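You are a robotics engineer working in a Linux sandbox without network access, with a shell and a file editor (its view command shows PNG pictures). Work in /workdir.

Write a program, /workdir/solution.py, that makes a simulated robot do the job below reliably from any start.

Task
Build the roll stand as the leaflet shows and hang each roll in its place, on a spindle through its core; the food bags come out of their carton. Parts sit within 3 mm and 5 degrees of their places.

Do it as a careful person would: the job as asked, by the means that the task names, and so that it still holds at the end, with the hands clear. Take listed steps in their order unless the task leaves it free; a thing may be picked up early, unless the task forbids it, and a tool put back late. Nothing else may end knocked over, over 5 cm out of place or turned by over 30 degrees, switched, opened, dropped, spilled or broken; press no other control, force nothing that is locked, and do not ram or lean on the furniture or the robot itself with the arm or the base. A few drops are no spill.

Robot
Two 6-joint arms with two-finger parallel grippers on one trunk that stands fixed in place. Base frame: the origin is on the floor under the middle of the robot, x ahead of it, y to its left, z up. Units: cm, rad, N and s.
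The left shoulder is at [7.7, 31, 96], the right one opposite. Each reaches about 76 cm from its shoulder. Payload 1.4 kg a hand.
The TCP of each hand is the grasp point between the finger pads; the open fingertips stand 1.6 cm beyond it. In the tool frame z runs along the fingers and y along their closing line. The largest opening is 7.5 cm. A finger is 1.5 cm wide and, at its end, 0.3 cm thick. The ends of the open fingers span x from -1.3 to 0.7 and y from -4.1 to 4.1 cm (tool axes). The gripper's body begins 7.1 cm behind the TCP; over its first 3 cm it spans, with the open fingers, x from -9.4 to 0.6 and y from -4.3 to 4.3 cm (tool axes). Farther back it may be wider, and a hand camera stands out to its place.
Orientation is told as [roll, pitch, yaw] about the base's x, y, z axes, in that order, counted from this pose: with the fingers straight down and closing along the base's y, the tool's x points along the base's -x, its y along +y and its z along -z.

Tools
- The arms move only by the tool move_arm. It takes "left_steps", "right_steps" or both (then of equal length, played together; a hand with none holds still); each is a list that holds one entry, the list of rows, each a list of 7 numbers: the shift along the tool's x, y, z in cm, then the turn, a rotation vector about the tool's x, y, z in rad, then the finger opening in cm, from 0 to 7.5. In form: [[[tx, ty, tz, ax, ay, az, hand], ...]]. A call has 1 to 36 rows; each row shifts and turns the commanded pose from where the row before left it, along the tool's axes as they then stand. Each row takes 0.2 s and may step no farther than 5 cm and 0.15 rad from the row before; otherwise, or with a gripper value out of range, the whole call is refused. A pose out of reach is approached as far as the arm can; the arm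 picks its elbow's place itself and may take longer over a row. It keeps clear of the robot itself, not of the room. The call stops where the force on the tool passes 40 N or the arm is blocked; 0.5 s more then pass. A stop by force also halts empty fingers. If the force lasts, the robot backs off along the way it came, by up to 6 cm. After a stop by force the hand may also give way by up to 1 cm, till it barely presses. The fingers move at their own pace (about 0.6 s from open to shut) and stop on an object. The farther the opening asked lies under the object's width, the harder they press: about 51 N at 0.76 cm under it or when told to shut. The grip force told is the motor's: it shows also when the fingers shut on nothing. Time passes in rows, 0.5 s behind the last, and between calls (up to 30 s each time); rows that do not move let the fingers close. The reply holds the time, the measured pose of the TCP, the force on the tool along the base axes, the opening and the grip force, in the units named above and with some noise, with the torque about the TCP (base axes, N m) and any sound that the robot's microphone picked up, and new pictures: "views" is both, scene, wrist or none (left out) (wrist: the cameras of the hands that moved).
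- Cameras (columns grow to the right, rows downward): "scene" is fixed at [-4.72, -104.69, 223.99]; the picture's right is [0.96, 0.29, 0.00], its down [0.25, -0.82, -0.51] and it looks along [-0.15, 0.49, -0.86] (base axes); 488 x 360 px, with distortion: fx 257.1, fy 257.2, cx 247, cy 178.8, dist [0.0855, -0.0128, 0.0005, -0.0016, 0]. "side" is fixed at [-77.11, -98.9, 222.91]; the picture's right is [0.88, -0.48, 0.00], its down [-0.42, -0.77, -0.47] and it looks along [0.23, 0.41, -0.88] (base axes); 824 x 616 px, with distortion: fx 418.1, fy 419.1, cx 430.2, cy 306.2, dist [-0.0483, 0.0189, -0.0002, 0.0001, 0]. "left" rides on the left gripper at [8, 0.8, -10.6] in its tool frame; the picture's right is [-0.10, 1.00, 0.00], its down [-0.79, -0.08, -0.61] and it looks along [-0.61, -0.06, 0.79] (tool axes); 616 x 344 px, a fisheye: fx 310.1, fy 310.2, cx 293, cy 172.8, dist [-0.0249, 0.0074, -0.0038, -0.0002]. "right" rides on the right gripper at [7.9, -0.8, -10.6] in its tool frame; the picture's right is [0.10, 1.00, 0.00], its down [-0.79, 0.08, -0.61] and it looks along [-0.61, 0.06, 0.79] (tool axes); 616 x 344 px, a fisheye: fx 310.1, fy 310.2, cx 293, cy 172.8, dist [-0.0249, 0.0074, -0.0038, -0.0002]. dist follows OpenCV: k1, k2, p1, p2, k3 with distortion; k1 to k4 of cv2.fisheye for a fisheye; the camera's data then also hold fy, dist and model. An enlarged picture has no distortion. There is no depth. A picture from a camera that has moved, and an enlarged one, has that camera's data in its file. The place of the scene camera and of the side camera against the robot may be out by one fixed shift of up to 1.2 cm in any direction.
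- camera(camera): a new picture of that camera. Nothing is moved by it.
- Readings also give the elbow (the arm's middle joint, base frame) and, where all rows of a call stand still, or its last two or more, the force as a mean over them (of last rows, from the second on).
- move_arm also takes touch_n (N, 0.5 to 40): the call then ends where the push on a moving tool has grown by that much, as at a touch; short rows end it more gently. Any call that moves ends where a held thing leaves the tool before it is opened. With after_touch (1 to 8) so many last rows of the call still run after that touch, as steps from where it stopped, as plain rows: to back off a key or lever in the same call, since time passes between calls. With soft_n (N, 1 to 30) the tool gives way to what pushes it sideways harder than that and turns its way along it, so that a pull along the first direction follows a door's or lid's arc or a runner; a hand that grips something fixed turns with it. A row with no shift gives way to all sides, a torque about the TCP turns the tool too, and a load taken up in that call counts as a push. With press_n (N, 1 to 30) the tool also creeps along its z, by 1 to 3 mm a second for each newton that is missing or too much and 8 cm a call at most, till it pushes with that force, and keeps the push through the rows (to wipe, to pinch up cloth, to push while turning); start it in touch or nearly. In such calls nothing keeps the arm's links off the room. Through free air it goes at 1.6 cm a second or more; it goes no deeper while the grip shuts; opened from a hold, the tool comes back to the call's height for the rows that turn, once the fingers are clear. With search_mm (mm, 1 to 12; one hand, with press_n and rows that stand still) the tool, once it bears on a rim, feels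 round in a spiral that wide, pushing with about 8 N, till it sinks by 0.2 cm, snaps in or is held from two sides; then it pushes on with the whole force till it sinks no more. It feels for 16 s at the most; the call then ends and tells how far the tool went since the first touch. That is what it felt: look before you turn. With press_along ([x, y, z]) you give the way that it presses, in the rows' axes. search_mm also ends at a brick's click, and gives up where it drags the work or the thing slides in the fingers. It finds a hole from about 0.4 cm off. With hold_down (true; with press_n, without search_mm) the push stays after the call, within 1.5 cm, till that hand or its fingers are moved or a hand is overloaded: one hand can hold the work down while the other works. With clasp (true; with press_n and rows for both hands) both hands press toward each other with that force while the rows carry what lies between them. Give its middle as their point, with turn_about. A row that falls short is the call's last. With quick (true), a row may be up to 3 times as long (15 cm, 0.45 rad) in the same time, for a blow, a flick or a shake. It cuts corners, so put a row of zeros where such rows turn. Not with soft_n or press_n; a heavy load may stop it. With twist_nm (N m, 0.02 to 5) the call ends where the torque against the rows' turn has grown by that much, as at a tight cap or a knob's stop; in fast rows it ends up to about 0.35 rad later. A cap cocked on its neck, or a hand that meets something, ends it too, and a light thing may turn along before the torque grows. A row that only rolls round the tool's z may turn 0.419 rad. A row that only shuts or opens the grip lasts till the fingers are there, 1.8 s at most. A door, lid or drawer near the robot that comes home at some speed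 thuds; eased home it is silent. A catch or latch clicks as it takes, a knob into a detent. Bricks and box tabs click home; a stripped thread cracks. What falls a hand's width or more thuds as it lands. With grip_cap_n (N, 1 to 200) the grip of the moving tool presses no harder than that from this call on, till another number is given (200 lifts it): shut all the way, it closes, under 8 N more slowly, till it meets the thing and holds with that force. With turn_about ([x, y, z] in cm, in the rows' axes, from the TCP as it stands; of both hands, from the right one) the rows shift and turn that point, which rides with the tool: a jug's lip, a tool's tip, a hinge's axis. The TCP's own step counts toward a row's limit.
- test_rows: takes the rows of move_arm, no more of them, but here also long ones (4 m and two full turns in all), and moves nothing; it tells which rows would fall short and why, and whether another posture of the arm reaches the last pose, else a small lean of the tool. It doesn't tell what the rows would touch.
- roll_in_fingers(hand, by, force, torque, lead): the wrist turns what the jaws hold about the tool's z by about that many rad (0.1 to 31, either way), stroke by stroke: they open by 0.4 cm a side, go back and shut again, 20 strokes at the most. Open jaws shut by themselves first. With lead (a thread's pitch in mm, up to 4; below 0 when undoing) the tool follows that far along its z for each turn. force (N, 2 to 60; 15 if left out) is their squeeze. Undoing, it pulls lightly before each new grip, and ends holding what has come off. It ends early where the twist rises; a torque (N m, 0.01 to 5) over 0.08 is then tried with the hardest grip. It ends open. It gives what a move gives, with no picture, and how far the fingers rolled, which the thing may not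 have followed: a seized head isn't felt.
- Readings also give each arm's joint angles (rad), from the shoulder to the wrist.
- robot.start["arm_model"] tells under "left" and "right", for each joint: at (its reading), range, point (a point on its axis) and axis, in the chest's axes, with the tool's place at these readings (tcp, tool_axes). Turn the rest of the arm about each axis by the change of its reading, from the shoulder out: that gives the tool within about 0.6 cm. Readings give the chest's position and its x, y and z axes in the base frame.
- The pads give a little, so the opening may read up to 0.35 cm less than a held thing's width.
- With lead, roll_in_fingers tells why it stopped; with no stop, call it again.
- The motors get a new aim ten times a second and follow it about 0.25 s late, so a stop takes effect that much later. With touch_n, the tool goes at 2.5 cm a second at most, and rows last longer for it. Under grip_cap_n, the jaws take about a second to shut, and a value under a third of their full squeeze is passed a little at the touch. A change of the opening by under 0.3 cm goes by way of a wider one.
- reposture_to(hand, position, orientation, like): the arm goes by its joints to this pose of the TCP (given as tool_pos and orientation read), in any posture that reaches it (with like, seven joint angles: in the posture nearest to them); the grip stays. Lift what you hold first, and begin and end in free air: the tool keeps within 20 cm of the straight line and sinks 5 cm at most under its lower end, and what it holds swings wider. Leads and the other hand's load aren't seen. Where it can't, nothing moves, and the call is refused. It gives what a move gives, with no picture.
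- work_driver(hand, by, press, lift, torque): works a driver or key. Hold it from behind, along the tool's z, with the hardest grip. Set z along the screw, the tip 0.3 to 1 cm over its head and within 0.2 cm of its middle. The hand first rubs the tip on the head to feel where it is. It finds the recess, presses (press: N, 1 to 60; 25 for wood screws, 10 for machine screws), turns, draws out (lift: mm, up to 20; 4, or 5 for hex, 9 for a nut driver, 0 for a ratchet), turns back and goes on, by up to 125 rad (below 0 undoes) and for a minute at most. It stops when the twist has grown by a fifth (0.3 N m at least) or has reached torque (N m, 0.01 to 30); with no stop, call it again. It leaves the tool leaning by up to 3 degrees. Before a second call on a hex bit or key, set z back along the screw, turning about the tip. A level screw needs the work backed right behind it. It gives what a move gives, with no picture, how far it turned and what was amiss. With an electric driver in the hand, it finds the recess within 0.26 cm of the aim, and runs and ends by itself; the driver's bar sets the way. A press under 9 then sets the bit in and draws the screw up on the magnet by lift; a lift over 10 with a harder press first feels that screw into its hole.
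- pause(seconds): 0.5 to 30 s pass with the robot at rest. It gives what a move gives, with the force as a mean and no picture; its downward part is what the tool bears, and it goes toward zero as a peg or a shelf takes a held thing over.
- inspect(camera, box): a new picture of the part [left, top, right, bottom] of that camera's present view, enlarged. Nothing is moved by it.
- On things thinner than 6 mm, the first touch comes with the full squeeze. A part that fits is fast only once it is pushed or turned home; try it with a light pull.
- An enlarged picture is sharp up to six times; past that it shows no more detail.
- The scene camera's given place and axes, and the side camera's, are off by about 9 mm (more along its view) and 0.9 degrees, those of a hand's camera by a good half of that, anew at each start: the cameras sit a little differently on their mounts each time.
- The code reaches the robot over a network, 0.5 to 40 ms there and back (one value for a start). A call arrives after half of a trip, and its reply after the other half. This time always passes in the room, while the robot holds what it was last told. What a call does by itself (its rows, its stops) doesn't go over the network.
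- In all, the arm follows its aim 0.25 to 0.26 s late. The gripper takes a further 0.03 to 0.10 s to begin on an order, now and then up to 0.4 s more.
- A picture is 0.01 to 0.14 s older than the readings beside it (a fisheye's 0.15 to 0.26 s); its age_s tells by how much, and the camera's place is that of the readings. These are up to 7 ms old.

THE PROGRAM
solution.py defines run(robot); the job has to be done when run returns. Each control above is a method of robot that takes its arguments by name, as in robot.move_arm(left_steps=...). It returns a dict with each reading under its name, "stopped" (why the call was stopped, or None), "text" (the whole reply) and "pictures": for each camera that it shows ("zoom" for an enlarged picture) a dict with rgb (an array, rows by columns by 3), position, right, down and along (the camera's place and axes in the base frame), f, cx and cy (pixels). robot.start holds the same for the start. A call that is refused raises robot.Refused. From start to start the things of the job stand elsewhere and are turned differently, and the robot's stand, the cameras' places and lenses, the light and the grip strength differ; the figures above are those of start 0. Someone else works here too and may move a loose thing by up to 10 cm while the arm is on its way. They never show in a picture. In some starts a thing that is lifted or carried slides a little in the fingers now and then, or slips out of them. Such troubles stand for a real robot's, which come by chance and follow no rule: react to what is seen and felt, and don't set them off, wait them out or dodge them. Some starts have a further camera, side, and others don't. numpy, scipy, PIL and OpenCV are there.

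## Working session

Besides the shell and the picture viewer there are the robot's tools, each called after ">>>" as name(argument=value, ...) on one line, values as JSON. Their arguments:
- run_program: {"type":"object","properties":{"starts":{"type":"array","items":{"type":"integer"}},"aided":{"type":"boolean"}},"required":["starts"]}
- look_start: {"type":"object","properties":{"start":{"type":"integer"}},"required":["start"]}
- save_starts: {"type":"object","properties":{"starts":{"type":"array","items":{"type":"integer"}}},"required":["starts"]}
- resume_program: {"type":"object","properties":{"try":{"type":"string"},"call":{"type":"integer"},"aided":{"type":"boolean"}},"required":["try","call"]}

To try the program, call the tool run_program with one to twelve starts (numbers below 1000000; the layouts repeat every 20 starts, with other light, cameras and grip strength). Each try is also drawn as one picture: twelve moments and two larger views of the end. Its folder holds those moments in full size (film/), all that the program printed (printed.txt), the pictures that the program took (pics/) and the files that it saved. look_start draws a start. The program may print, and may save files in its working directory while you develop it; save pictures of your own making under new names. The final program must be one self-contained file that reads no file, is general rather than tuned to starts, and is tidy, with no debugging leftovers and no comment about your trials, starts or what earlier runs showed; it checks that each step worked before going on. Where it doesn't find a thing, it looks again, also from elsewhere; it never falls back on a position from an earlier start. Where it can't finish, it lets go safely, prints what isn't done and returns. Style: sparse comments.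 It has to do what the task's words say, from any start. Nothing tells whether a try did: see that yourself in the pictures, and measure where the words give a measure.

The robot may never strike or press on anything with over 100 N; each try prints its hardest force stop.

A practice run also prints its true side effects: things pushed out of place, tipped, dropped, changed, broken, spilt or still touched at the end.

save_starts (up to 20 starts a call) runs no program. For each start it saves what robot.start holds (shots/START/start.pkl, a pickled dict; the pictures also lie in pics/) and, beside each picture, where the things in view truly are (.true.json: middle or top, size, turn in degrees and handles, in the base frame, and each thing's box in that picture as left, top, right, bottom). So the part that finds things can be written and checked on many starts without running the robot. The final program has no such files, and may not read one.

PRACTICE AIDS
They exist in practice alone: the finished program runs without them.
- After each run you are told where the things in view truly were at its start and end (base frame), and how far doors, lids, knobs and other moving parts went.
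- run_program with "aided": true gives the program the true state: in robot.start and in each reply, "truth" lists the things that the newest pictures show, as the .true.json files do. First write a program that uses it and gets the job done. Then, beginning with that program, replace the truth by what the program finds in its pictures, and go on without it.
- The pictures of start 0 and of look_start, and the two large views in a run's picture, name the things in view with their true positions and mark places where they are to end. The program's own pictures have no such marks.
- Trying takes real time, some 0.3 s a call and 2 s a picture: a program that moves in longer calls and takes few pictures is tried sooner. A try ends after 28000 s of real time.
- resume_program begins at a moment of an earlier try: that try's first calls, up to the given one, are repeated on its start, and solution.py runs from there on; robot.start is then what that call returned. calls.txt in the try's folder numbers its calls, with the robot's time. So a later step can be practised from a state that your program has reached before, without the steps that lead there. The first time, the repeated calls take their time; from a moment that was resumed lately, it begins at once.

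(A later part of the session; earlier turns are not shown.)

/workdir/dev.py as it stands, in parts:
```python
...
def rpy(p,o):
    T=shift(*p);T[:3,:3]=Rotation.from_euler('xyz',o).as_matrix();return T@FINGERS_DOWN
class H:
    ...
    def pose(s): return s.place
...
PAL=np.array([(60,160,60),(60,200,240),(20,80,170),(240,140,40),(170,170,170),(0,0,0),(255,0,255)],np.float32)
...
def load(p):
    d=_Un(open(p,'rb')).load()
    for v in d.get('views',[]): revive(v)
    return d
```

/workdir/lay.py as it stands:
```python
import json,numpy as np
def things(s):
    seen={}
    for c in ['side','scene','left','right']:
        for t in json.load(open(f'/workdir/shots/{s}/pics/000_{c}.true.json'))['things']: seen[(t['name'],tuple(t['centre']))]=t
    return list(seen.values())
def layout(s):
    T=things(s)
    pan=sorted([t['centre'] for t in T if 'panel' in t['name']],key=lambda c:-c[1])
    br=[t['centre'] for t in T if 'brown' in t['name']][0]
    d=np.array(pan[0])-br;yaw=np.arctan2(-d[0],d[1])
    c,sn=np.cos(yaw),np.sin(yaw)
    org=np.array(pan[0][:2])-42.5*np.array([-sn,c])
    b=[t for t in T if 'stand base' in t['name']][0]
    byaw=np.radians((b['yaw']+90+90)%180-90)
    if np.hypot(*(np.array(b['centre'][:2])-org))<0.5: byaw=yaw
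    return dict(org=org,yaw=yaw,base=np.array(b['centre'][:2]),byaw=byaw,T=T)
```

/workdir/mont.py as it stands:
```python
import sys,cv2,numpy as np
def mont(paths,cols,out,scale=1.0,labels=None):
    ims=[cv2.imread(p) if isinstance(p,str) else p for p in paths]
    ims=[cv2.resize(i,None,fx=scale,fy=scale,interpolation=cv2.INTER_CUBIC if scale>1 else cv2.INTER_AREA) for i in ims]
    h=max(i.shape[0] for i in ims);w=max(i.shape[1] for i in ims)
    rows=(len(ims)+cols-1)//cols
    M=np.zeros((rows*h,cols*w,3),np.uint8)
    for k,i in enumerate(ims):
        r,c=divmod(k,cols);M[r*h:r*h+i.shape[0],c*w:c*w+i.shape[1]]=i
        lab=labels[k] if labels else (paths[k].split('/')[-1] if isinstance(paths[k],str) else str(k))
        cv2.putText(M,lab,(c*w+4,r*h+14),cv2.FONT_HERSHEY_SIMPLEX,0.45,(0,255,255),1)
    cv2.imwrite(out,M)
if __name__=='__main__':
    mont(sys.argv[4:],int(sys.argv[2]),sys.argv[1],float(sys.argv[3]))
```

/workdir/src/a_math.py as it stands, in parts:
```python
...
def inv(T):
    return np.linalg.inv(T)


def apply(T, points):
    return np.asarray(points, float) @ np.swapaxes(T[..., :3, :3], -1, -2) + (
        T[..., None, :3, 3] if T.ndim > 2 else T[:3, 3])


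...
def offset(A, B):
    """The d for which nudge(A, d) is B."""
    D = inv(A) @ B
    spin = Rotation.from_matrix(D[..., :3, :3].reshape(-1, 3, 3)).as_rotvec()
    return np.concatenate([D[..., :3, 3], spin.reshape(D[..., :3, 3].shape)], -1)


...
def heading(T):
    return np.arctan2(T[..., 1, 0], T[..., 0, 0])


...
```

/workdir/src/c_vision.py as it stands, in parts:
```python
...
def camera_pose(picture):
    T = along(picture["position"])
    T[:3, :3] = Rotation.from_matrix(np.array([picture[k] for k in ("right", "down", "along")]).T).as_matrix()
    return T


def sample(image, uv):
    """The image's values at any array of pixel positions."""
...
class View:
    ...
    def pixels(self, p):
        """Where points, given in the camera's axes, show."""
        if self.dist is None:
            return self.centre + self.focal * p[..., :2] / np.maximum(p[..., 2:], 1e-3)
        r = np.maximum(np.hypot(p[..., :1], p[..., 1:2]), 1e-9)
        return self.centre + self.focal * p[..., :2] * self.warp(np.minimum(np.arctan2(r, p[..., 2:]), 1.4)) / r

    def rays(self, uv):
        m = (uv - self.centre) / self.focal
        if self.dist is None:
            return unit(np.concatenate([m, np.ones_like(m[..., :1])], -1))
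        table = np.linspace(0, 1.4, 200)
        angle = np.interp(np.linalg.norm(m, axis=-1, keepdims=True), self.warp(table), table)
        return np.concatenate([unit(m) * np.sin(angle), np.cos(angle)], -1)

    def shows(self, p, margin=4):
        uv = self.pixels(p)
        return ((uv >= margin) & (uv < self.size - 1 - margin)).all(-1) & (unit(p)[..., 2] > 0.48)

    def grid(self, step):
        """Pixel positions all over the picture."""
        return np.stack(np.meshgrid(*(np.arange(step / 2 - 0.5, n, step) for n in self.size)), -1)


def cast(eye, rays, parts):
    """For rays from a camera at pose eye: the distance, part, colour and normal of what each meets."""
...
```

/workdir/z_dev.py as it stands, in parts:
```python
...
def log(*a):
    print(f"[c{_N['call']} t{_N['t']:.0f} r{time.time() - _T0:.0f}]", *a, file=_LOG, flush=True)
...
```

>>> run_program(starts=[16,19,10,15,17])

```text
start 16: the program ran to its end; ended at 58 s after 26 calls; force stops 0; side effects: none; picture: runs/012_start16/film.png
truly, at the start (base frame, cm): roll stand base middle [45.0, -2.5, 76.1], turned -90.0 degrees; slotted side panel middle [45.3, 40.0, 80.9], turned 0.0 degrees; notched tie rail middle [45.2, 32.4, 77.1], turned 0.0 degrees; slotted side panel middle [45.2, 36.2, 80.9], turned 0.0 degrees; notched tie rail middle [45.2, 28.6, 77.1], turned 0.0 degrees; roll spindle middle [45.2, 25.3, 76.5], turned 0.0 degrees; white food bag roll middle [39.2, -43.2, 77.0], turned 0.0 degrees; roll spindle middle [45.1, 22.0, 76.5], turned 0.0 degrees; blue cling film roll middle [41.8, -33.4, 76.5], turned -16.0 degrees; roll spindle middle [45.1, 18.7, 76.5], turned 0.0 degrees; brown baking paper roll middle [44.8, -21.3, 76.9], turned 0.0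 degrees; roll spindle middle [45.1, 15.4, 76.5], turned 0.0 degrees; silver foil roll middle [40.4, -54.1, 75.3], turned 170.0 degrees; opened carton middle [44.9, -43.2, 78.3], turned -90.0 degrees; green parts board middle [55.5, -2.6, 75.1], turned -90.0 degrees; roll stand leaflet middle [73.2, -24.7, 88.0], turned -90.0 degrees
truly, at the end (base frame, cm): roll stand base middle [45.0, -2.5, 76.1], turned -90.0 degrees; slotted side panel middle [45.3, 40.0, 80.9], turned 0.0 degrees; notched tie rail middle [45.2, 32.4, 77.1], turned 0.0 degrees; slotted side panel middle [45.2, 36.2, 80.9], turned 0.0 degrees; notched tie rail middle [45.2, 28.6, 77.1], turned 0.0 degrees; roll spindle middle [45.2, 25.3, 76.5], turned 0.0 degrees; white food bag roll middle [39.2, -43.2, 77.0], turned 0.0 degrees; roll spindle middle [45.1, 22.0, 76.5], turned 0.0 degrees; blue cling film roll middle [41.8, -33.4, 76.5], turned -16.0 degrees; roll spindle middle [45.1, 18.7, 76.5], turned 0.0 degrees; brown baking paper roll middle [44.8, -21.3, 76.9], turned 0.0 degrees; roll spindle middle [45.1, 15.4, 76.5], turned 0.0 degrees; silver foil roll middle [40.4, -54.1, 75.3], turned 170.0 degrees; opened carton middle [44.9, -43.2, 78.3], turned -90.0 degrees; roll stand leaflet middle [73.2, -24.7, 88.0], turned -90.0 degrees

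start 19: the program ran to its end; ended at 53 s after 26 calls; force stops 0; side effects: none; picture: runs/012_start19/film.png
truly, at the start (base frame, cm): roll stand base middle [34.0, -4.8, 76.1], turned -90.0 degrees; slotted side panel middle [34.0, 37.7, 80.9], turned 0.0 degrees; notched tie rail middle [34.0, 30.1, 77.1], turned 0.0 degrees; slotted side panel middle [34.0, 33.9, 80.9], turned 0.0 degrees; notched tie rail middle [34.0, 26.3, 77.1], turned 0.0 degrees; roll spindle middle [34.0, 23.0, 76.5], turned 0.0 degrees; white food bag roll middle [19.4, -46.1, 76.7], turned 94.0 degrees; roll spindle middle [34.0, 19.7, 76.5], turned 0.0 degrees; blue cling film roll middle [34.0, -30.9, 76.5], turned 0.0 degrees; roll spindle middle [34.0, 16.4, 76.5], turned 0.0 degrees; brown baking paper roll middle [34.0, -23.6, 76.9], turned 0.0 degrees; roll spindle middle [34.0, 13.1, 76.5], turned 0.0 degrees; silver foil roll middle [33.4, -52.9, 75.3], turned -5.0 degrees; opened carton middle [34.2, -45.5, 78.3], turned -90.0 degrees; green parts board middle [44.5, -4.8, 75.1], turned -90.0 degrees; roll stand leaflet middle [62.4, -26.8, 88.0], turned -90.0 degrees
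truly, at the end (base frame, cm): roll stand base middle [34.0, -4.8, 76.1], turned -90.0 degrees; slotted side panel middle [34.0, 37.7, 80.9], turned 0.0 degrees; notched tie rail middle [34.0, 30.1, 77.1], turned 0.0 degrees; slotted side panel middle [34.0, 33.9, 80.9], turned 0.0 degrees; notched tie rail middle [34.0, 26.3, 77.1], turned 0.0 degrees; roll spindle middle [34.0, 23.0, 76.5], turned 0.0 degrees; white food bag roll middle [19.4, -46.1, 76.7], turned 94.0 degrees; roll spindle middle [34.0, 19.7, 76.5], turned 0.0 degrees; blue cling film roll middle [34.0, -30.9, 76.5], turned 0.0 degrees; roll spindle middle [34.0, 16.4, 76.5], turned 0.0 degrees; brown baking paper roll middle [34.0, -23.6, 76.9], turned 0.0 degrees; roll spindle middle [34.0, 13.1, 76.5], turned 0.0 degrees; silver foil roll middle [33.4, -52.9, 75.3], turned -5.0 degrees; opened carton middle [34.2, -45.5, 78.3], turned -90.0 degrees; roll stand leaflet middle [62.4, -26.8, 88.0], turned -90.0 degrees

start 10: the program ran to its end; ended at 54 s after 26 calls; force stops 0; side effects: none; picture: runs/012_start10/film.png
truly, at the start (base frame, cm): roll stand base middle [41.2, -13.3, 76.1], turned -90.0 degrees; slotted side panel middle [41.3, 29.2, 80.9], turned 0.0 degrees; notched tie rail middle [41.3, 21.6, 77.1], turned 0.0 degrees; slotted side panel middle [41.3, 25.4, 80.9], turned 0.0 degrees; notched tie rail middle [41.3, 17.8, 77.1], turned 0.0 degrees; roll spindle middle [41.3, 14.5, 76.5], turned 0.0 degrees; white food bag roll middle [26.3, -52.8, 76.7], turned 88.0 degrees; roll spindle middle [41.3, 11.2, 76.5], turned 0.0 degrees; blue cling film roll middle [45.7, -39.8, 76.5], turned -170.0 degrees; roll spindle middle [41.3, 7.9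, 76.5], turned 0.0 degrees; brown baking paper roll middle [41.2, -32.1, 76.9], turned 0.0 degrees; roll spindle middle [41.3, 4.6, 76.5], turned 0.0 degrees; silver foil roll middle [41.1, -46.7, 76.5], turned 0.0 degrees; opened carton middle [41.3, -54.0, 78.3], turned -90.0 degrees; green parts board middle [51.7, -13.3, 75.1], turned -90.0 degrees; roll stand leaflet middle [69.5, -35.4, 88.0], turned -90.0 degrees
truly, at the end (base frame, cm): roll stand base middle [41.2, -13.3, 76.1], turned -90.0 degrees; slotted side panel middle [41.3, 29.2, 80.9], turned 0.0 degrees; notched tie rail middle [41.3, 21.6, 77.1], turned 0.0 degrees; slotted side panel middle [41.3, 25.4, 80.9], turned 0.0 degrees; notched tie rail middle [41.3, 17.8, 77.1], turned 0.0 degrees; roll spindle middle [41.3, 14.5, 76.5], turned 0.0 degrees; white food bag roll middle [26.3, -52.8, 76.7], turned 88.0 degrees; roll spindle middle [41.3, 11.2, 76.5], turned 0.0 degrees; blue cling film roll middle [45.7, -39.8, 76.5], turned -170.0 degrees; roll spindle middle [41.3, 7.9, 76.5], turned 0.0 degrees; brown baking paper roll middle [41.2, -32.1, 76.9], turned 0.0 degrees; roll spindle middle [41.3, 4.6, 76.5], turned 0.0 degrees; silver foil roll middle [41.1, -46.7, 76.5], turned 0.0 degrees; opened carton middle [41.3, -54.0, 78.3], turned -90.0 degrees; roll stand leaflet middle [69.5, -35.4, 88.0], turned -90.0 degrees

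start 15: the program ran to its end; ended at 54 s after 26 calls; force stops 0; side effects: none; picture: runs/012_start15/film.png
truly, at the start (base frame, cm): roll stand base middle [46.9, -5.8, 76.1], turned -176.0 degrees; slotted side panel middle [48.7, 35.9, 80.9], turned 3.0 degrees; notched tie rail middle [49.0, 28.3, 77.1], turned 3.0 degrees; slotted side panel middle [48.9, 32.1, 80.9], turned 3.0 degrees; notched tie rail middle [49.2, 24.6, 77.1], turned 3.0 degrees; roll spindle middle [49.4, 21.2, 76.5], turned 3.0 degrees; white food bag roll middle [46.9, -47.4, 77.0], turned 3.0 degrees; roll spindle middle [56.2, 45.5, 74.1], turned 165.0 degrees; blue cling film roll middle [51.8, -32.6, 76.5], turned 3.0 degrees; roll spindle middle [49.7, 14.6, 76.5], turned 3.0 degrees; brown baking paper roll middle [51.4, -25.3, 76.9], turned 3.0 degrees; roll spindle middle [49.8, 11.3, 76.5], turned 3.0 degrees; silver foil roll middle [52.1, -39.9, 76.5], turned 3.0 degrees; green parts board middle [61.1, -6.0, 75.1], turned -87.0 degrees; opened carton middle [52.7, -47.2, 78.3], turned -87.0 degrees
truly, at the end (base frame, cm): roll stand base middle [46.9, -5.8, 76.1], turned -176.0 degrees; slotted side panel middle [48.7, 35.9, 80.9], turned 3.0 degrees; notched tie rail middle [49.0, 28.3, 77.1], turned 3.0 degrees; slotted side panel middle [48.9, 32.1, 80.9], turned 3.0 degrees; notched tie rail middle [49.2, 24.6, 77.1], turned 3.0 degrees; roll spindle middle [49.4, 21.2, 76.5], turned 3.0 degrees; white food bag roll middle [46.9, -47.4, 77.0], turned 3.0 degrees; roll spindle middle [56.2, 45.5, 74.1], turned 165.0 degrees; blue cling film roll middle [51.8, -32.6, 76.5], turned 3.0 degrees; roll spindle middle [49.7, 14.6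, 76.5], turned 3.0 degrees; brown baking paper roll middle [51.4, -25.3, 76.9], turned 3.0 degrees; roll spindle middle [49.8, 11.3, 76.5], turned 3.0 degrees; silver foil roll middle [52.1, -39.9, 76.5], turned 3.0 degrees; opened carton middle [52.7, -47.2, 78.3], turned -87.0 degrees; roll stand leaflet middle [79.9, -27.2, 88.0], turned -87.0 degrees

start 17: the program ran to its end; ended at 54 s after 26 calls; force stops 0; side effects: none; picture: runs/012_start17/film.png
truly, at the start (base frame, cm): roll stand base middle [54.0, 0.2, 76.1], turned -90.0 degrees; slotted side panel middle [54.0, 42.7, 80.9], turned 0.0 degrees; notched tie rail middle [54.0, 35.1, 77.1], turned 0.0 degrees; slotted side panel middle [54.0, 38.9, 80.9], turned 0.0 degrees; notched tie rail middle [54.0, 31.3, 77.1], turned 0.0 degrees; roll spindle middle [54.0, 28.0, 76.5], turned 0.0 degrees; white food bag roll middle [55.0, -47.7, 75.5], turned -175.0 degrees; roll spindle middle [54.0, 24.7, 76.5], turned 0.0 degrees; blue cling film roll middle [60.4, -26.2, 76.5], turned -180.0 degrees; roll spindle middle [54.0, 21.4, 76.5], turned 0.0 degrees; brown baking paper roll middle [54.0, -18.6, 76.9], turned 0.0 degrees; roll spindle middle [54.0, 18.1, 76.5], turned 0.0 degrees; silver foil roll middle [47.5, -32.9, 76.5], turned 6.0 degrees; opened carton middle [54.2, -40.5, 78.3], turned -90.0 degrees
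truly, at the end (base frame, cm): roll stand base middle [54.0, 0.2, 76.1], turned -90.0 degrees; slotted side panel middle [54.0, 42.7, 80.9], turned 0.0 degrees; notched tie rail middle [54.0, 35.1, 77.1], turned 0.0 degrees; slotted side panel middle [54.0, 38.9, 80.9], turned 0.0 degrees; notched tie rail middle [54.0, 31.3, 77.1], turned 0.0 degrees; roll spindle middle [54.0, 28.0, 76.5], turned 0.0 degrees; white food bag roll middle [55.0, -47.7, 75.5], turned -175.0 degrees; roll spindle middle [54.0, 24.7, 76.5], turned 0.0 degrees; blue cling film roll middle [60.4, -26.2, 76.5], turned -180.0 degrees; roll spindle middle [54.0, 21.4, 76.5], turned 0.0 degrees; brown baking paper roll middle [54.0, -18.6, 76.9], turned 0.0 degrees; roll spindle middle [54.0, 18.1, 76.5], turned 0.0 degrees; silver foil roll middle [47.5, -32.9, 76.5], turned 6.0 degrees; opened carton middle [54.2, -40.5, 78.3], turned -90.0 degrees; roll stand leaflet middle [82.4, -21.8, 88.0], turned -90.0 degrees
```

```bash
cd /workdir
cat > t_mos.py <<'E'
from dev import *
ims=[]
def top_view(c,views,height,known):
    x,y=grid(np.arange(-26,40,.4),np.arange(-66,60,.4));spots=apply(c.board.pose,np.c_[x,y,np.full(len(x),height)])
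    tot=0;W=1e-9
    for v in views:
        uv=v.grid(3);free=np.isinf(cast(v.pose,v.rays(uv).reshape(-1,3),known+v.blockers)[0]).reshape(uv.shape[:2])
        free=cv2.erode(free.astype(np.float32),np.ones((3,3)))
        p=apply(inv(v.pose),spots);uv=v.pixels(p);r=np.linalg.norm(p,axis=1)
        w=(v.shows(p)*sample(free,(uv-1)/3)*((v.pose[2,3]-spots[:,2])/r*30/r)**6)[:,None]
        tot=tot+w*np.c_[sample(v.rgb,uv),sample(v.colours,uv)];W=W+w
    return (tot/W).reshape(165,315,-1)
for s in(16,19,10,15,17):
    d=load(f'runs/012_start{s}/survey.pkl');c=d['cell'];t=time.time()
    M=top_view(c,d['views'],1.2,[c.trunk,c.fixtures[3]]);print(time.time()-t,c.board.pose[:2,3]-layout(s)['org'],np.degrees(heading(c.board.pose)-layout(s)['yaw']))
    ims+=[(255*np.clip(M[...,2::-1]/255,0,1)**.8).astype(np.uint8),(M[...,3:]@PAL[:6]).astype(np.uint8)]
mont(ims,2,'v/a.png',2)
E
python3 t_mos.py; for s in 16 19 10 15 17; do grep "fit.* all" runs/012_start$s/log.txt | sed 's/.*all//' | tr '\n' ' '; echo; done
```

```text
0.4901585578918457 [-1.46  1.09] 1.9568962599335125
0.4308621883392334 [ 1.17 -0.08] -1.8460157266423696
0.4027743339538574 [ 0.93 -0.06] -1.8295798402041765
0.4886288642883301 [-1.26  1.19] -0.8108961575433672
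0.43518853187561035 [-0.3   0.04] -0.629966076569837
 [(138, 0.91), (89, 0.89), (87, 0.89)]  [(1086, 0.82)]  [(148, 0.36), (87, 0.87), (88, 0.88)]  [(893, 0.92)]  [(440, 0.87)]  [(416, 0.55)]  [(152, 0.83)]  [(507, 0.95)]  [(819, 0.92)]  [(694, 0.95)] 
 [(134, 0.96), (86, 0.91), (86, 0.97)]  [(920, 0.93)]  [(131, 0.62), (86, 0.95), (86, 0.87)]  [(1126, 0.9)]  [(635, 0.95)]  [(361, 0.76)]  [(207, 0.76)]  [(569, 0.87)]  [(1008, 0.97)]  [(635, 0.96)] 
 [(141, 0.96), (88, 0.94), (87, 0.9)]  [(987, 0.87)]  [(123, 0.67), (84, 0.92), (86, 0.74)]  [(1165, 0.93)]  [(725, 0.88)]  [(424, 0.79)]  [(287, 0.63)]  [(965, 0.78)]  [(777, 0.98)]  [(794, 0.93)] 
 [(135, 0.96), (84, 0.98), (84, 0.9)]  [(1045, 0.72)]  [(127, 0.95), (84, 0.99), (85, 0.84)]  [(1241, 0.31)]  [(452, 0.65)]  [(358, 0.82)]  [(272, 0.81)]  [(1052, 0.26)]  [(865, 0.37)]  [(666, 0.19)] 
 [(140, 0.94), (86, 0.94), (85, 0.89)]  [(956, 0.94)]  [(124, 0.94), (84, 0.87), (85, 0.92)]  [(1225, 0.92)]  [(440, 0.86)]  [(445, 0.62)]  [(150, 0.95)]  [(445, 0.78)]  [(842, 0.97)]  [(757, 0.96)] 
```

View /workdir/v/a.png

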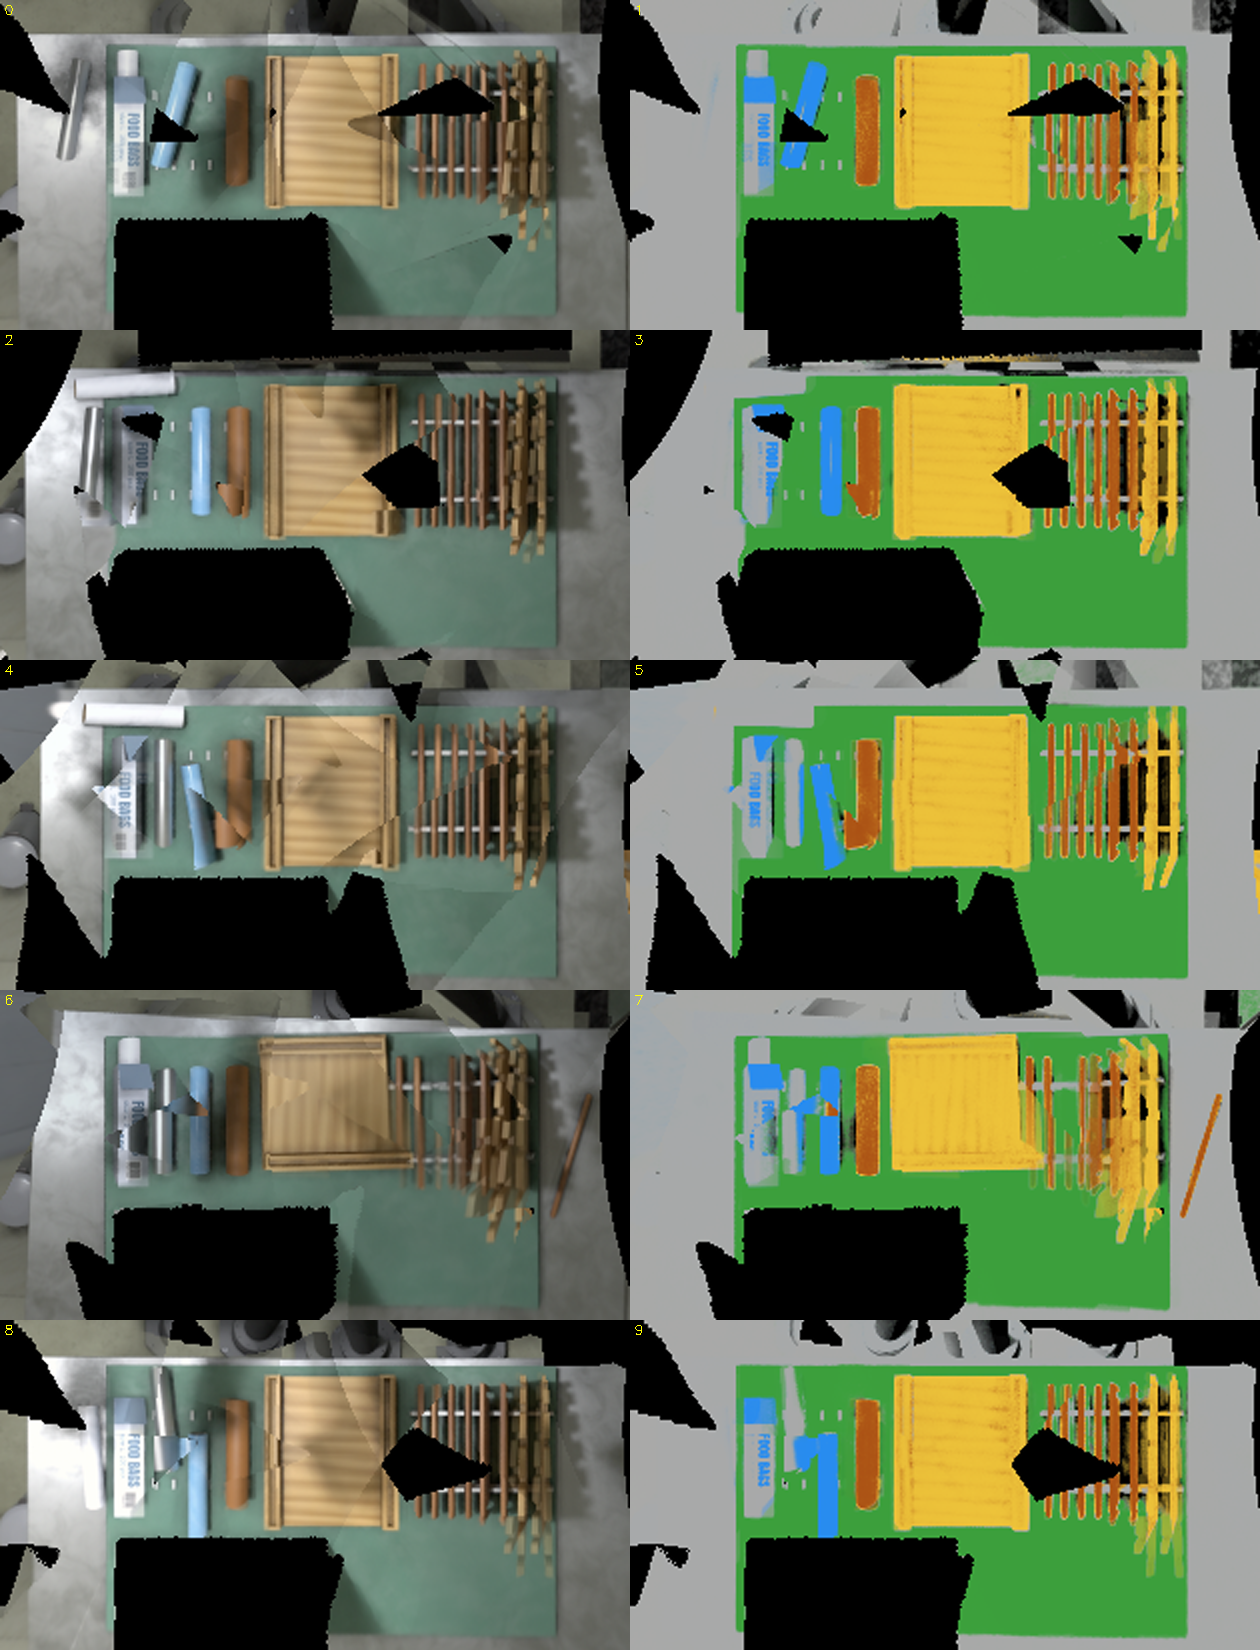

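```bash
cd /workdir && grep -A1 "fit3 " runs/012_start{16,19,10}/log.txt | cut -c1-200; python3 - <<'E'
import cv2
from mont import mont
a=cv2.imread('runs/012_start16/fit003.jpg');print(a.shape)
mont([a[:516],cv2.resize(a[516:516+924],(516,516)),cv2.imread('runs/012_start15/fit004.jpg'),cv2.resize(a[516+924:],(516,516))],2,'v/a.png',0.8)
E
```

```text
runs/012_start16/log.txt:[c11 t21 r33]  fit3 0.2s all [(148, 0.36), (87, 0.87), (88, 0.88)]
runs/012_start16/log.txt-[c11 t21 r33]     camera moved [-0.09 -0.01 -0.15][ 0. -0.  0.] sd [0.03 0.02 0.04][0.1 0.1 0.2] 
--
runs/012_start19/log.txt:[c11 t19 r30]  fit3 0.1s all [(131, 0.62), (86, 0.95), (86, 0.87)]
runs/012_start19/log.txt-[c11 t19 r30]     camera moved [ 0.09  0.08 -0.09][0.  0.  0.2] sd [0.03 0.03 0.04][0.1 0.1 0.2] 
--
runs/012_start10/log.txt:[c11 t22 r31]  fit3 0.1s all [(123, 0.67), (84, 0.92), (86, 0.74)]
runs/012_start10/log.txt-[c11 t22 r31]     camera moved [ 0.05  0.14 -0.08][ 0.  -0.  -0.1] sd [0.03 0.03 0.04][0.1 0.1 0.2] 
(2364, 924, 3)
```

View /workdir/v/a.png

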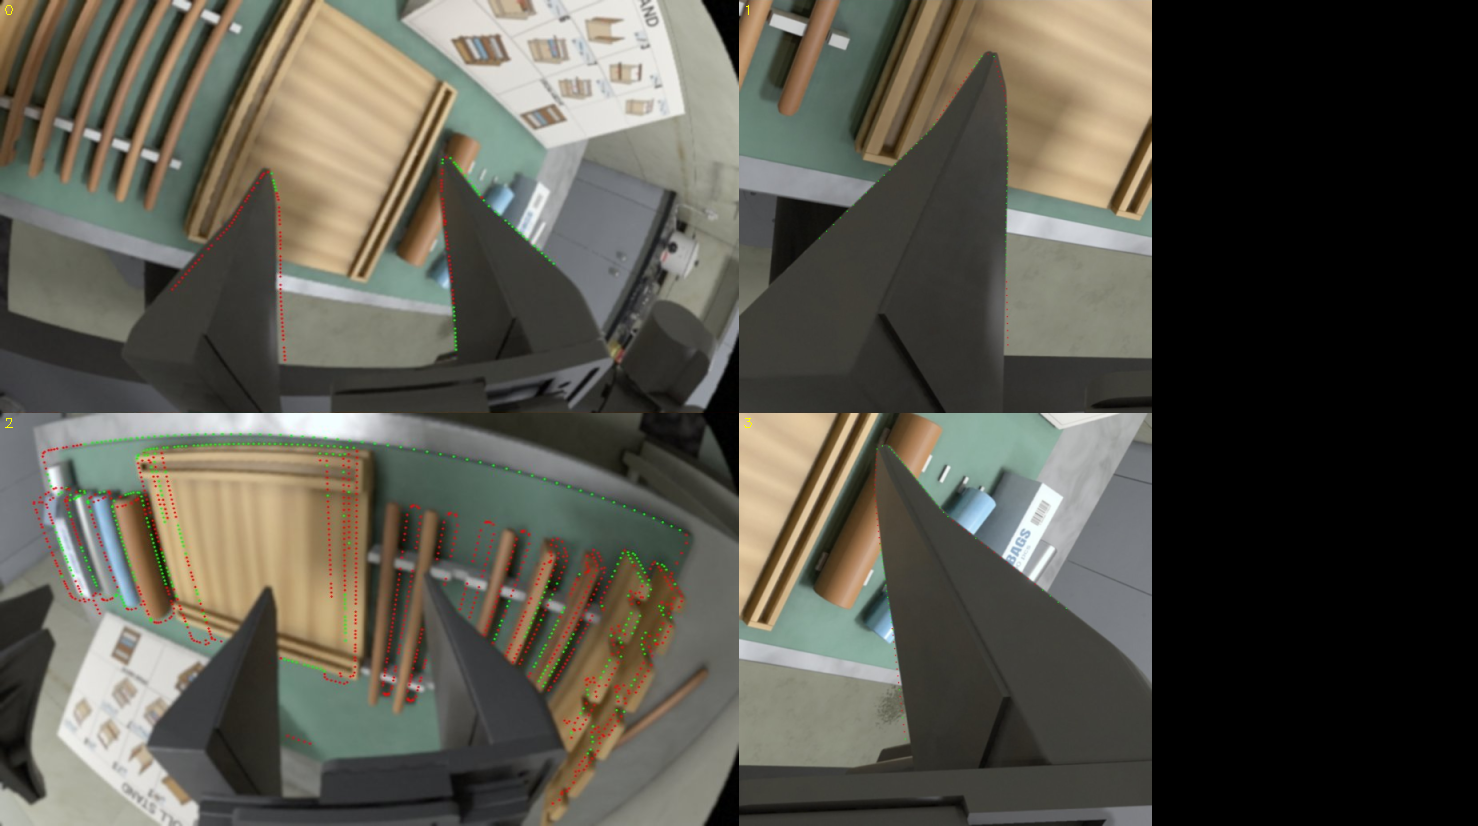

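```bash
cd /workdir && python3 - <<'E'
import json,glob
for s in(16,19,10):
    for f in sorted(glob.glob(f'runs/012_start{s}/pics/*.json'))[:8]:
        j=json.load(open(f));print(s,f.split('/')[-1],j.get('position'),j.get('along'),j.get('age_s'))
E
sed -n 1,13p runs/012_start16/calls.txt | tr '\n' ';'
```

```text
16 000_left.json [20.85, 43.08, 111.71] [0.612, -0.0427, -0.7897] 0.157
16 000_right.json [23.52, -24.65, 107.36] [0.6103, 0.065, -0.7895] 0.188
16 000_scene.json [42.64, -68.69, 220.34] [-0.3067, 0.3207, -0.8962] 0.085
16 000_side.json [-56.91, -115.61, 220.49] [0.065, 0.5456, -0.8355] 0.114
16 004_right.json [23.9, -13.4, 108.59] [0.5716, 0.3728, -0.7309] 0.205
16 005_zoom.json [23.9, -13.4, 108.59] [0.5717, 0.3729, -0.7308] 0.21
16 006_zoom.json [23.9, -13.4, 108.59] [0.5717, 0.3729, -0.7308] 0.207
16 007_right.json [23.91, -13.4, 108.59] [0.5718, 0.373, -0.7307] 0.204
19 000_left.json [21.9, 40.29, 107.49] [0.6046, -0.049, -0.795] 0.199
19 000_right.json [22.73, -25.58, 107.35] [0.6122, 0.0616, -0.7883] 0.171
19 000_scene.json [-64.02, -139.95, 197.98] [0.0392, 0.7034, -0.7097] 0.028
19 000_side.json [-124.25, -155.02, 213.93] [0.316, 0.636, -0.704] 0.049
19 004_right.json [20.51, -26.25, 113.36] [0.6514, 0.2248, -0.7247] 0.178
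19 005_zoom.json [20.51, -26.25, 113.36] [0.6515, 0.2249, -0.7246] 0.173
19 006_zoom.json [20.51, -26.25, 113.36] [0.6515, 0.2249, -0.7246] 0.183
19 007_right.json [20.51, -26.24, 113.37] [0.6517, 0.225, -0.7244] 0.177
10 000_left.json [22.81, 38.47, 107.51] [0.6047, -0.0557, -0.7945] 0.173
10 000_right.json [23.63, -29.52, 107.37] [0.6096, 0.0621, -0.7903] 0.209
10 000_scene.json [-83.66, -111.03, 224.12] [0.1917, 0.4366, -0.879] 0.03
10 000_side.json [-47.52, -164.1, 172.73] [-0.0162, 0.8307, -0.5565] 0.037
10 004_right.json [29.9, -33.49, 110.68] [0.572, 0.183, -0.7996] 0.207
10 005_zoom.json [29.9, -33.49, 110.68] [0.572, 0.183, -0.7995] 0.206
10 006_zoom.json [29.9, -33.49, 110.68] [0.572, 0.183, -0.7995] 0.203
10 007_right.json [29.9, -33.49, 110.69] [0.5721, 0.1831, -0.7995] 0.216
1 6.0 s move_arm;2 8.3 s move_arm;3 9.0 s move_arm;4 10.1 s inspect;5 10.2 s inspect;6 12.3 s move_arm;7 14.5 s move_arm;8 20.4 s move_arm;9 21.1 s move_arm;10 22.1 s inspect;11 22.2 s inspect;12 24.4 s move_arm;13 26.2 s move_arm;
```

```bash
cd /workdir && python3 - <<'E'
import json,glob
from dev import *
for s in(16,19,10):
    for f in sorted(glob.glob(f'runs/012_start{s}/pics/*.json'))[8:12]:
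        j=json.load(open(f));print(s,f.split('/')[-1],j.get('position'),j.get('along'),j.get('age_s'))
print({k:v for k,v in json.load(open('runs/012_start16/pics/005_zoom.json')).items()})
d=load('runs/012_start16/fit003.pkl')
for v in d['views'][1:]: print(offset(np.eye(4),v.camera.place),v.centre,v.focal)
E
grep "w [0-9]" runs/012_start16/log.txt | head -3
```

```text
16 012_left.json [46.57, 19.11, 115.61] [-0.1569, -0.5548, -0.8171] 0.156
16 013_zoom.json [46.57, 19.1, 115.61] [-0.157, -0.5548, -0.8171] 0.182
16 014_zoom.json [46.57, 19.1, 115.61] [-0.157, -0.5548, -0.8171] 0.168
16 015_left.json [46.57, 19.1, 115.61] [-0.157, -0.5548, -0.8171] 0.185
19 012_left.json [21.83, 6.6, 114.18] [0.4046, -0.4612, -0.7897] 0.191
19 013_zoom.json [21.83, 6.6, 114.18] [0.4046, -0.4612, -0.7897] 0.209
19 014_zoom.json [21.83, 6.6, 114.18] [0.4046, -0.4612, -0.7897] 0.219
19 015_left.json [21.83, 6.6, 114.18] [0.4046, -0.4613, -0.7897] 0.203
10 012_left.json [48.98, 6.32, 115.56] [-0.2495, -0.518, -0.8182] 0.193
10 013_zoom.json [48.98, 6.32, 115.56] [-0.2495, -0.518, -0.8182] 0.196
10 014_zoom.json [48.98, 6.32, 115.56] [-0.2495, -0.518, -0.8182] 0.193
10 015_left.json [48.98, 6.31, 115.57] [-0.2495, -0.518, -0.8182] 0.179
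{'position': [23.9, -13.4, 108.59], 'right': [-0.0688, 0.9094, 0.4102], 'down': [0.8175, -0.1843, 0.5456], 'along': [0.5717, 0.3729, -0.7308], 'f': 971.0, 'cx': 544.9, 'cy': 114.4, 'age_s': 0.21}
[ 0.14  0.06  0.04 -0.   -0.    0.  ] [564.6 163.3] [803. 803.]
[ 0.14  0.06  0.04 -0.   -0.    0.  ] [ 14.8 162.8] [787. 787.]
[c2 t8 r10]     ->  off [-0.01 -0.02 -0.12][-0.1 -0.   0.1] F [-1.9 -0.5 -0.7] w 6.01
[c8 t20 r26]     ->  off [-0.04  0.02 -0.01][-0.1  0.1  0.1] F [ 4.1 -1.4  2.5] w 6.0
[c15 t31 r41]     ->  off [ 0.01 -0.01  0.02][ 0.2 -0.2  0.2] F [-5.2 -0.9 -1.8] w 7.46
```

```bash
cd /workdir && python3 - <<'E'
from dev import *
L=pickle.load(open('runs/008_start4/cal.pkl','rb'))['log']
M0={}
for l in L[:40:3]:
    h=l['h'];T=rpy(l['rd'][h+'_tool_pos'],l['rd'][h+'_orientation']);M=inv(T)@camera_pose(l['pic']);M0.setdefault(h,M)
    d=offset(M0[h],M);print(h,M[:3,3],np.degrees(d[3:]),l['rd'][h+'_width'],l['rd'][h+'_orientation'])
for s in (16,19,10,0,1):
    st=pickle.load(open(f'shots/{s}/start.pkl','rb'))
    for h in('left','right'):
        T=rpy(st[h+'_tool_pos'],st[h+'_orientation']);print(s,h,(inv(T)@camera_pose(st['pictures'][h]))[:3,3],end=' ')
    print()
E
```

```text
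right [  7.87  -0.79 -10.54] [-0. -0.  0.] 7.52 [-0.009, 0.009, -0.005]
right [  7.86  -0.82 -10.55] [ 0.01 -0.01 -0.08] 1.2 [-0.009, 0.007, -0.002]
right [  7.91  -0.84 -10.51] [ 0.08 -0.04  0.06] 7.52 [0.26, -0.45, -0.178]
right [  7.91  -0.87 -10.52] [ 0.08 -0.06 -0.04] 7.52 [0.007, -0.283, 0.613]
right [  7.94  -0.72 -10.48] [ 0.14 -0.01  0.05] 7.52 [-0.016, -0.529, -0.873]
right [  7.84  -0.78 -10.53] [ 0.16  0.04 -0.03] 7.52 [0.0, 0.08, -0.513]
right [  7.93  -0.88 -10.54] [ 0.06 -0.12 -0.06] 7.52 [0.185, -0.066, 0.991]
right [  7.97  -0.86 -10.48] [ 0.04 -0.08 -0.06] 7.52 [-0.136, -0.471, 0.77]
left [  7.84   0.78 -10.77] [ 0. -0. -0.] 1.2 [0.002, 0.004, -0.004]
left [  7.8    0.81 -10.77] [ 0.01 -0.04 -0.  ] 7.49 [0.016, -0.314, 0.094]
left [  7.85   0.88 -10.75] [ 0.11 -0.04  0.03] 7.49 [0.068, -0.492, -0.967]
left [  7.79   0.82 -10.76] [ 0.04 -0.03  0.1 ] 7.49 [-0.21, -0.471, -0.185]
left [  7.91   0.91 -10.75] [ 0.12 -0.    0.02] 7.49 [0.255, -0.002, -0.876]
left [  7.86   0.7  -10.78] [-0.03 -0.   -0.03] 7.49 [-0.243, 0.021, 0.6]
16 left [  7.98   0.71 -10.74] 16 right [  8.01  -0.81 -10.54] 
19 left [  8.05   0.72 -10.77] 19 right [  8.05  -0.8  -10.55] 
10 left [  7.95   0.84 -10.72] 10 right [  7.9   -0.74 -10.56] 
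0 left [  7.96   0.68 -10.79] 0 right [  8.02  -0.86 -10.54] 
1 left [  7.95   0.73 -10.73] 1 right [  8.02  -0.85 -10.54] 
```

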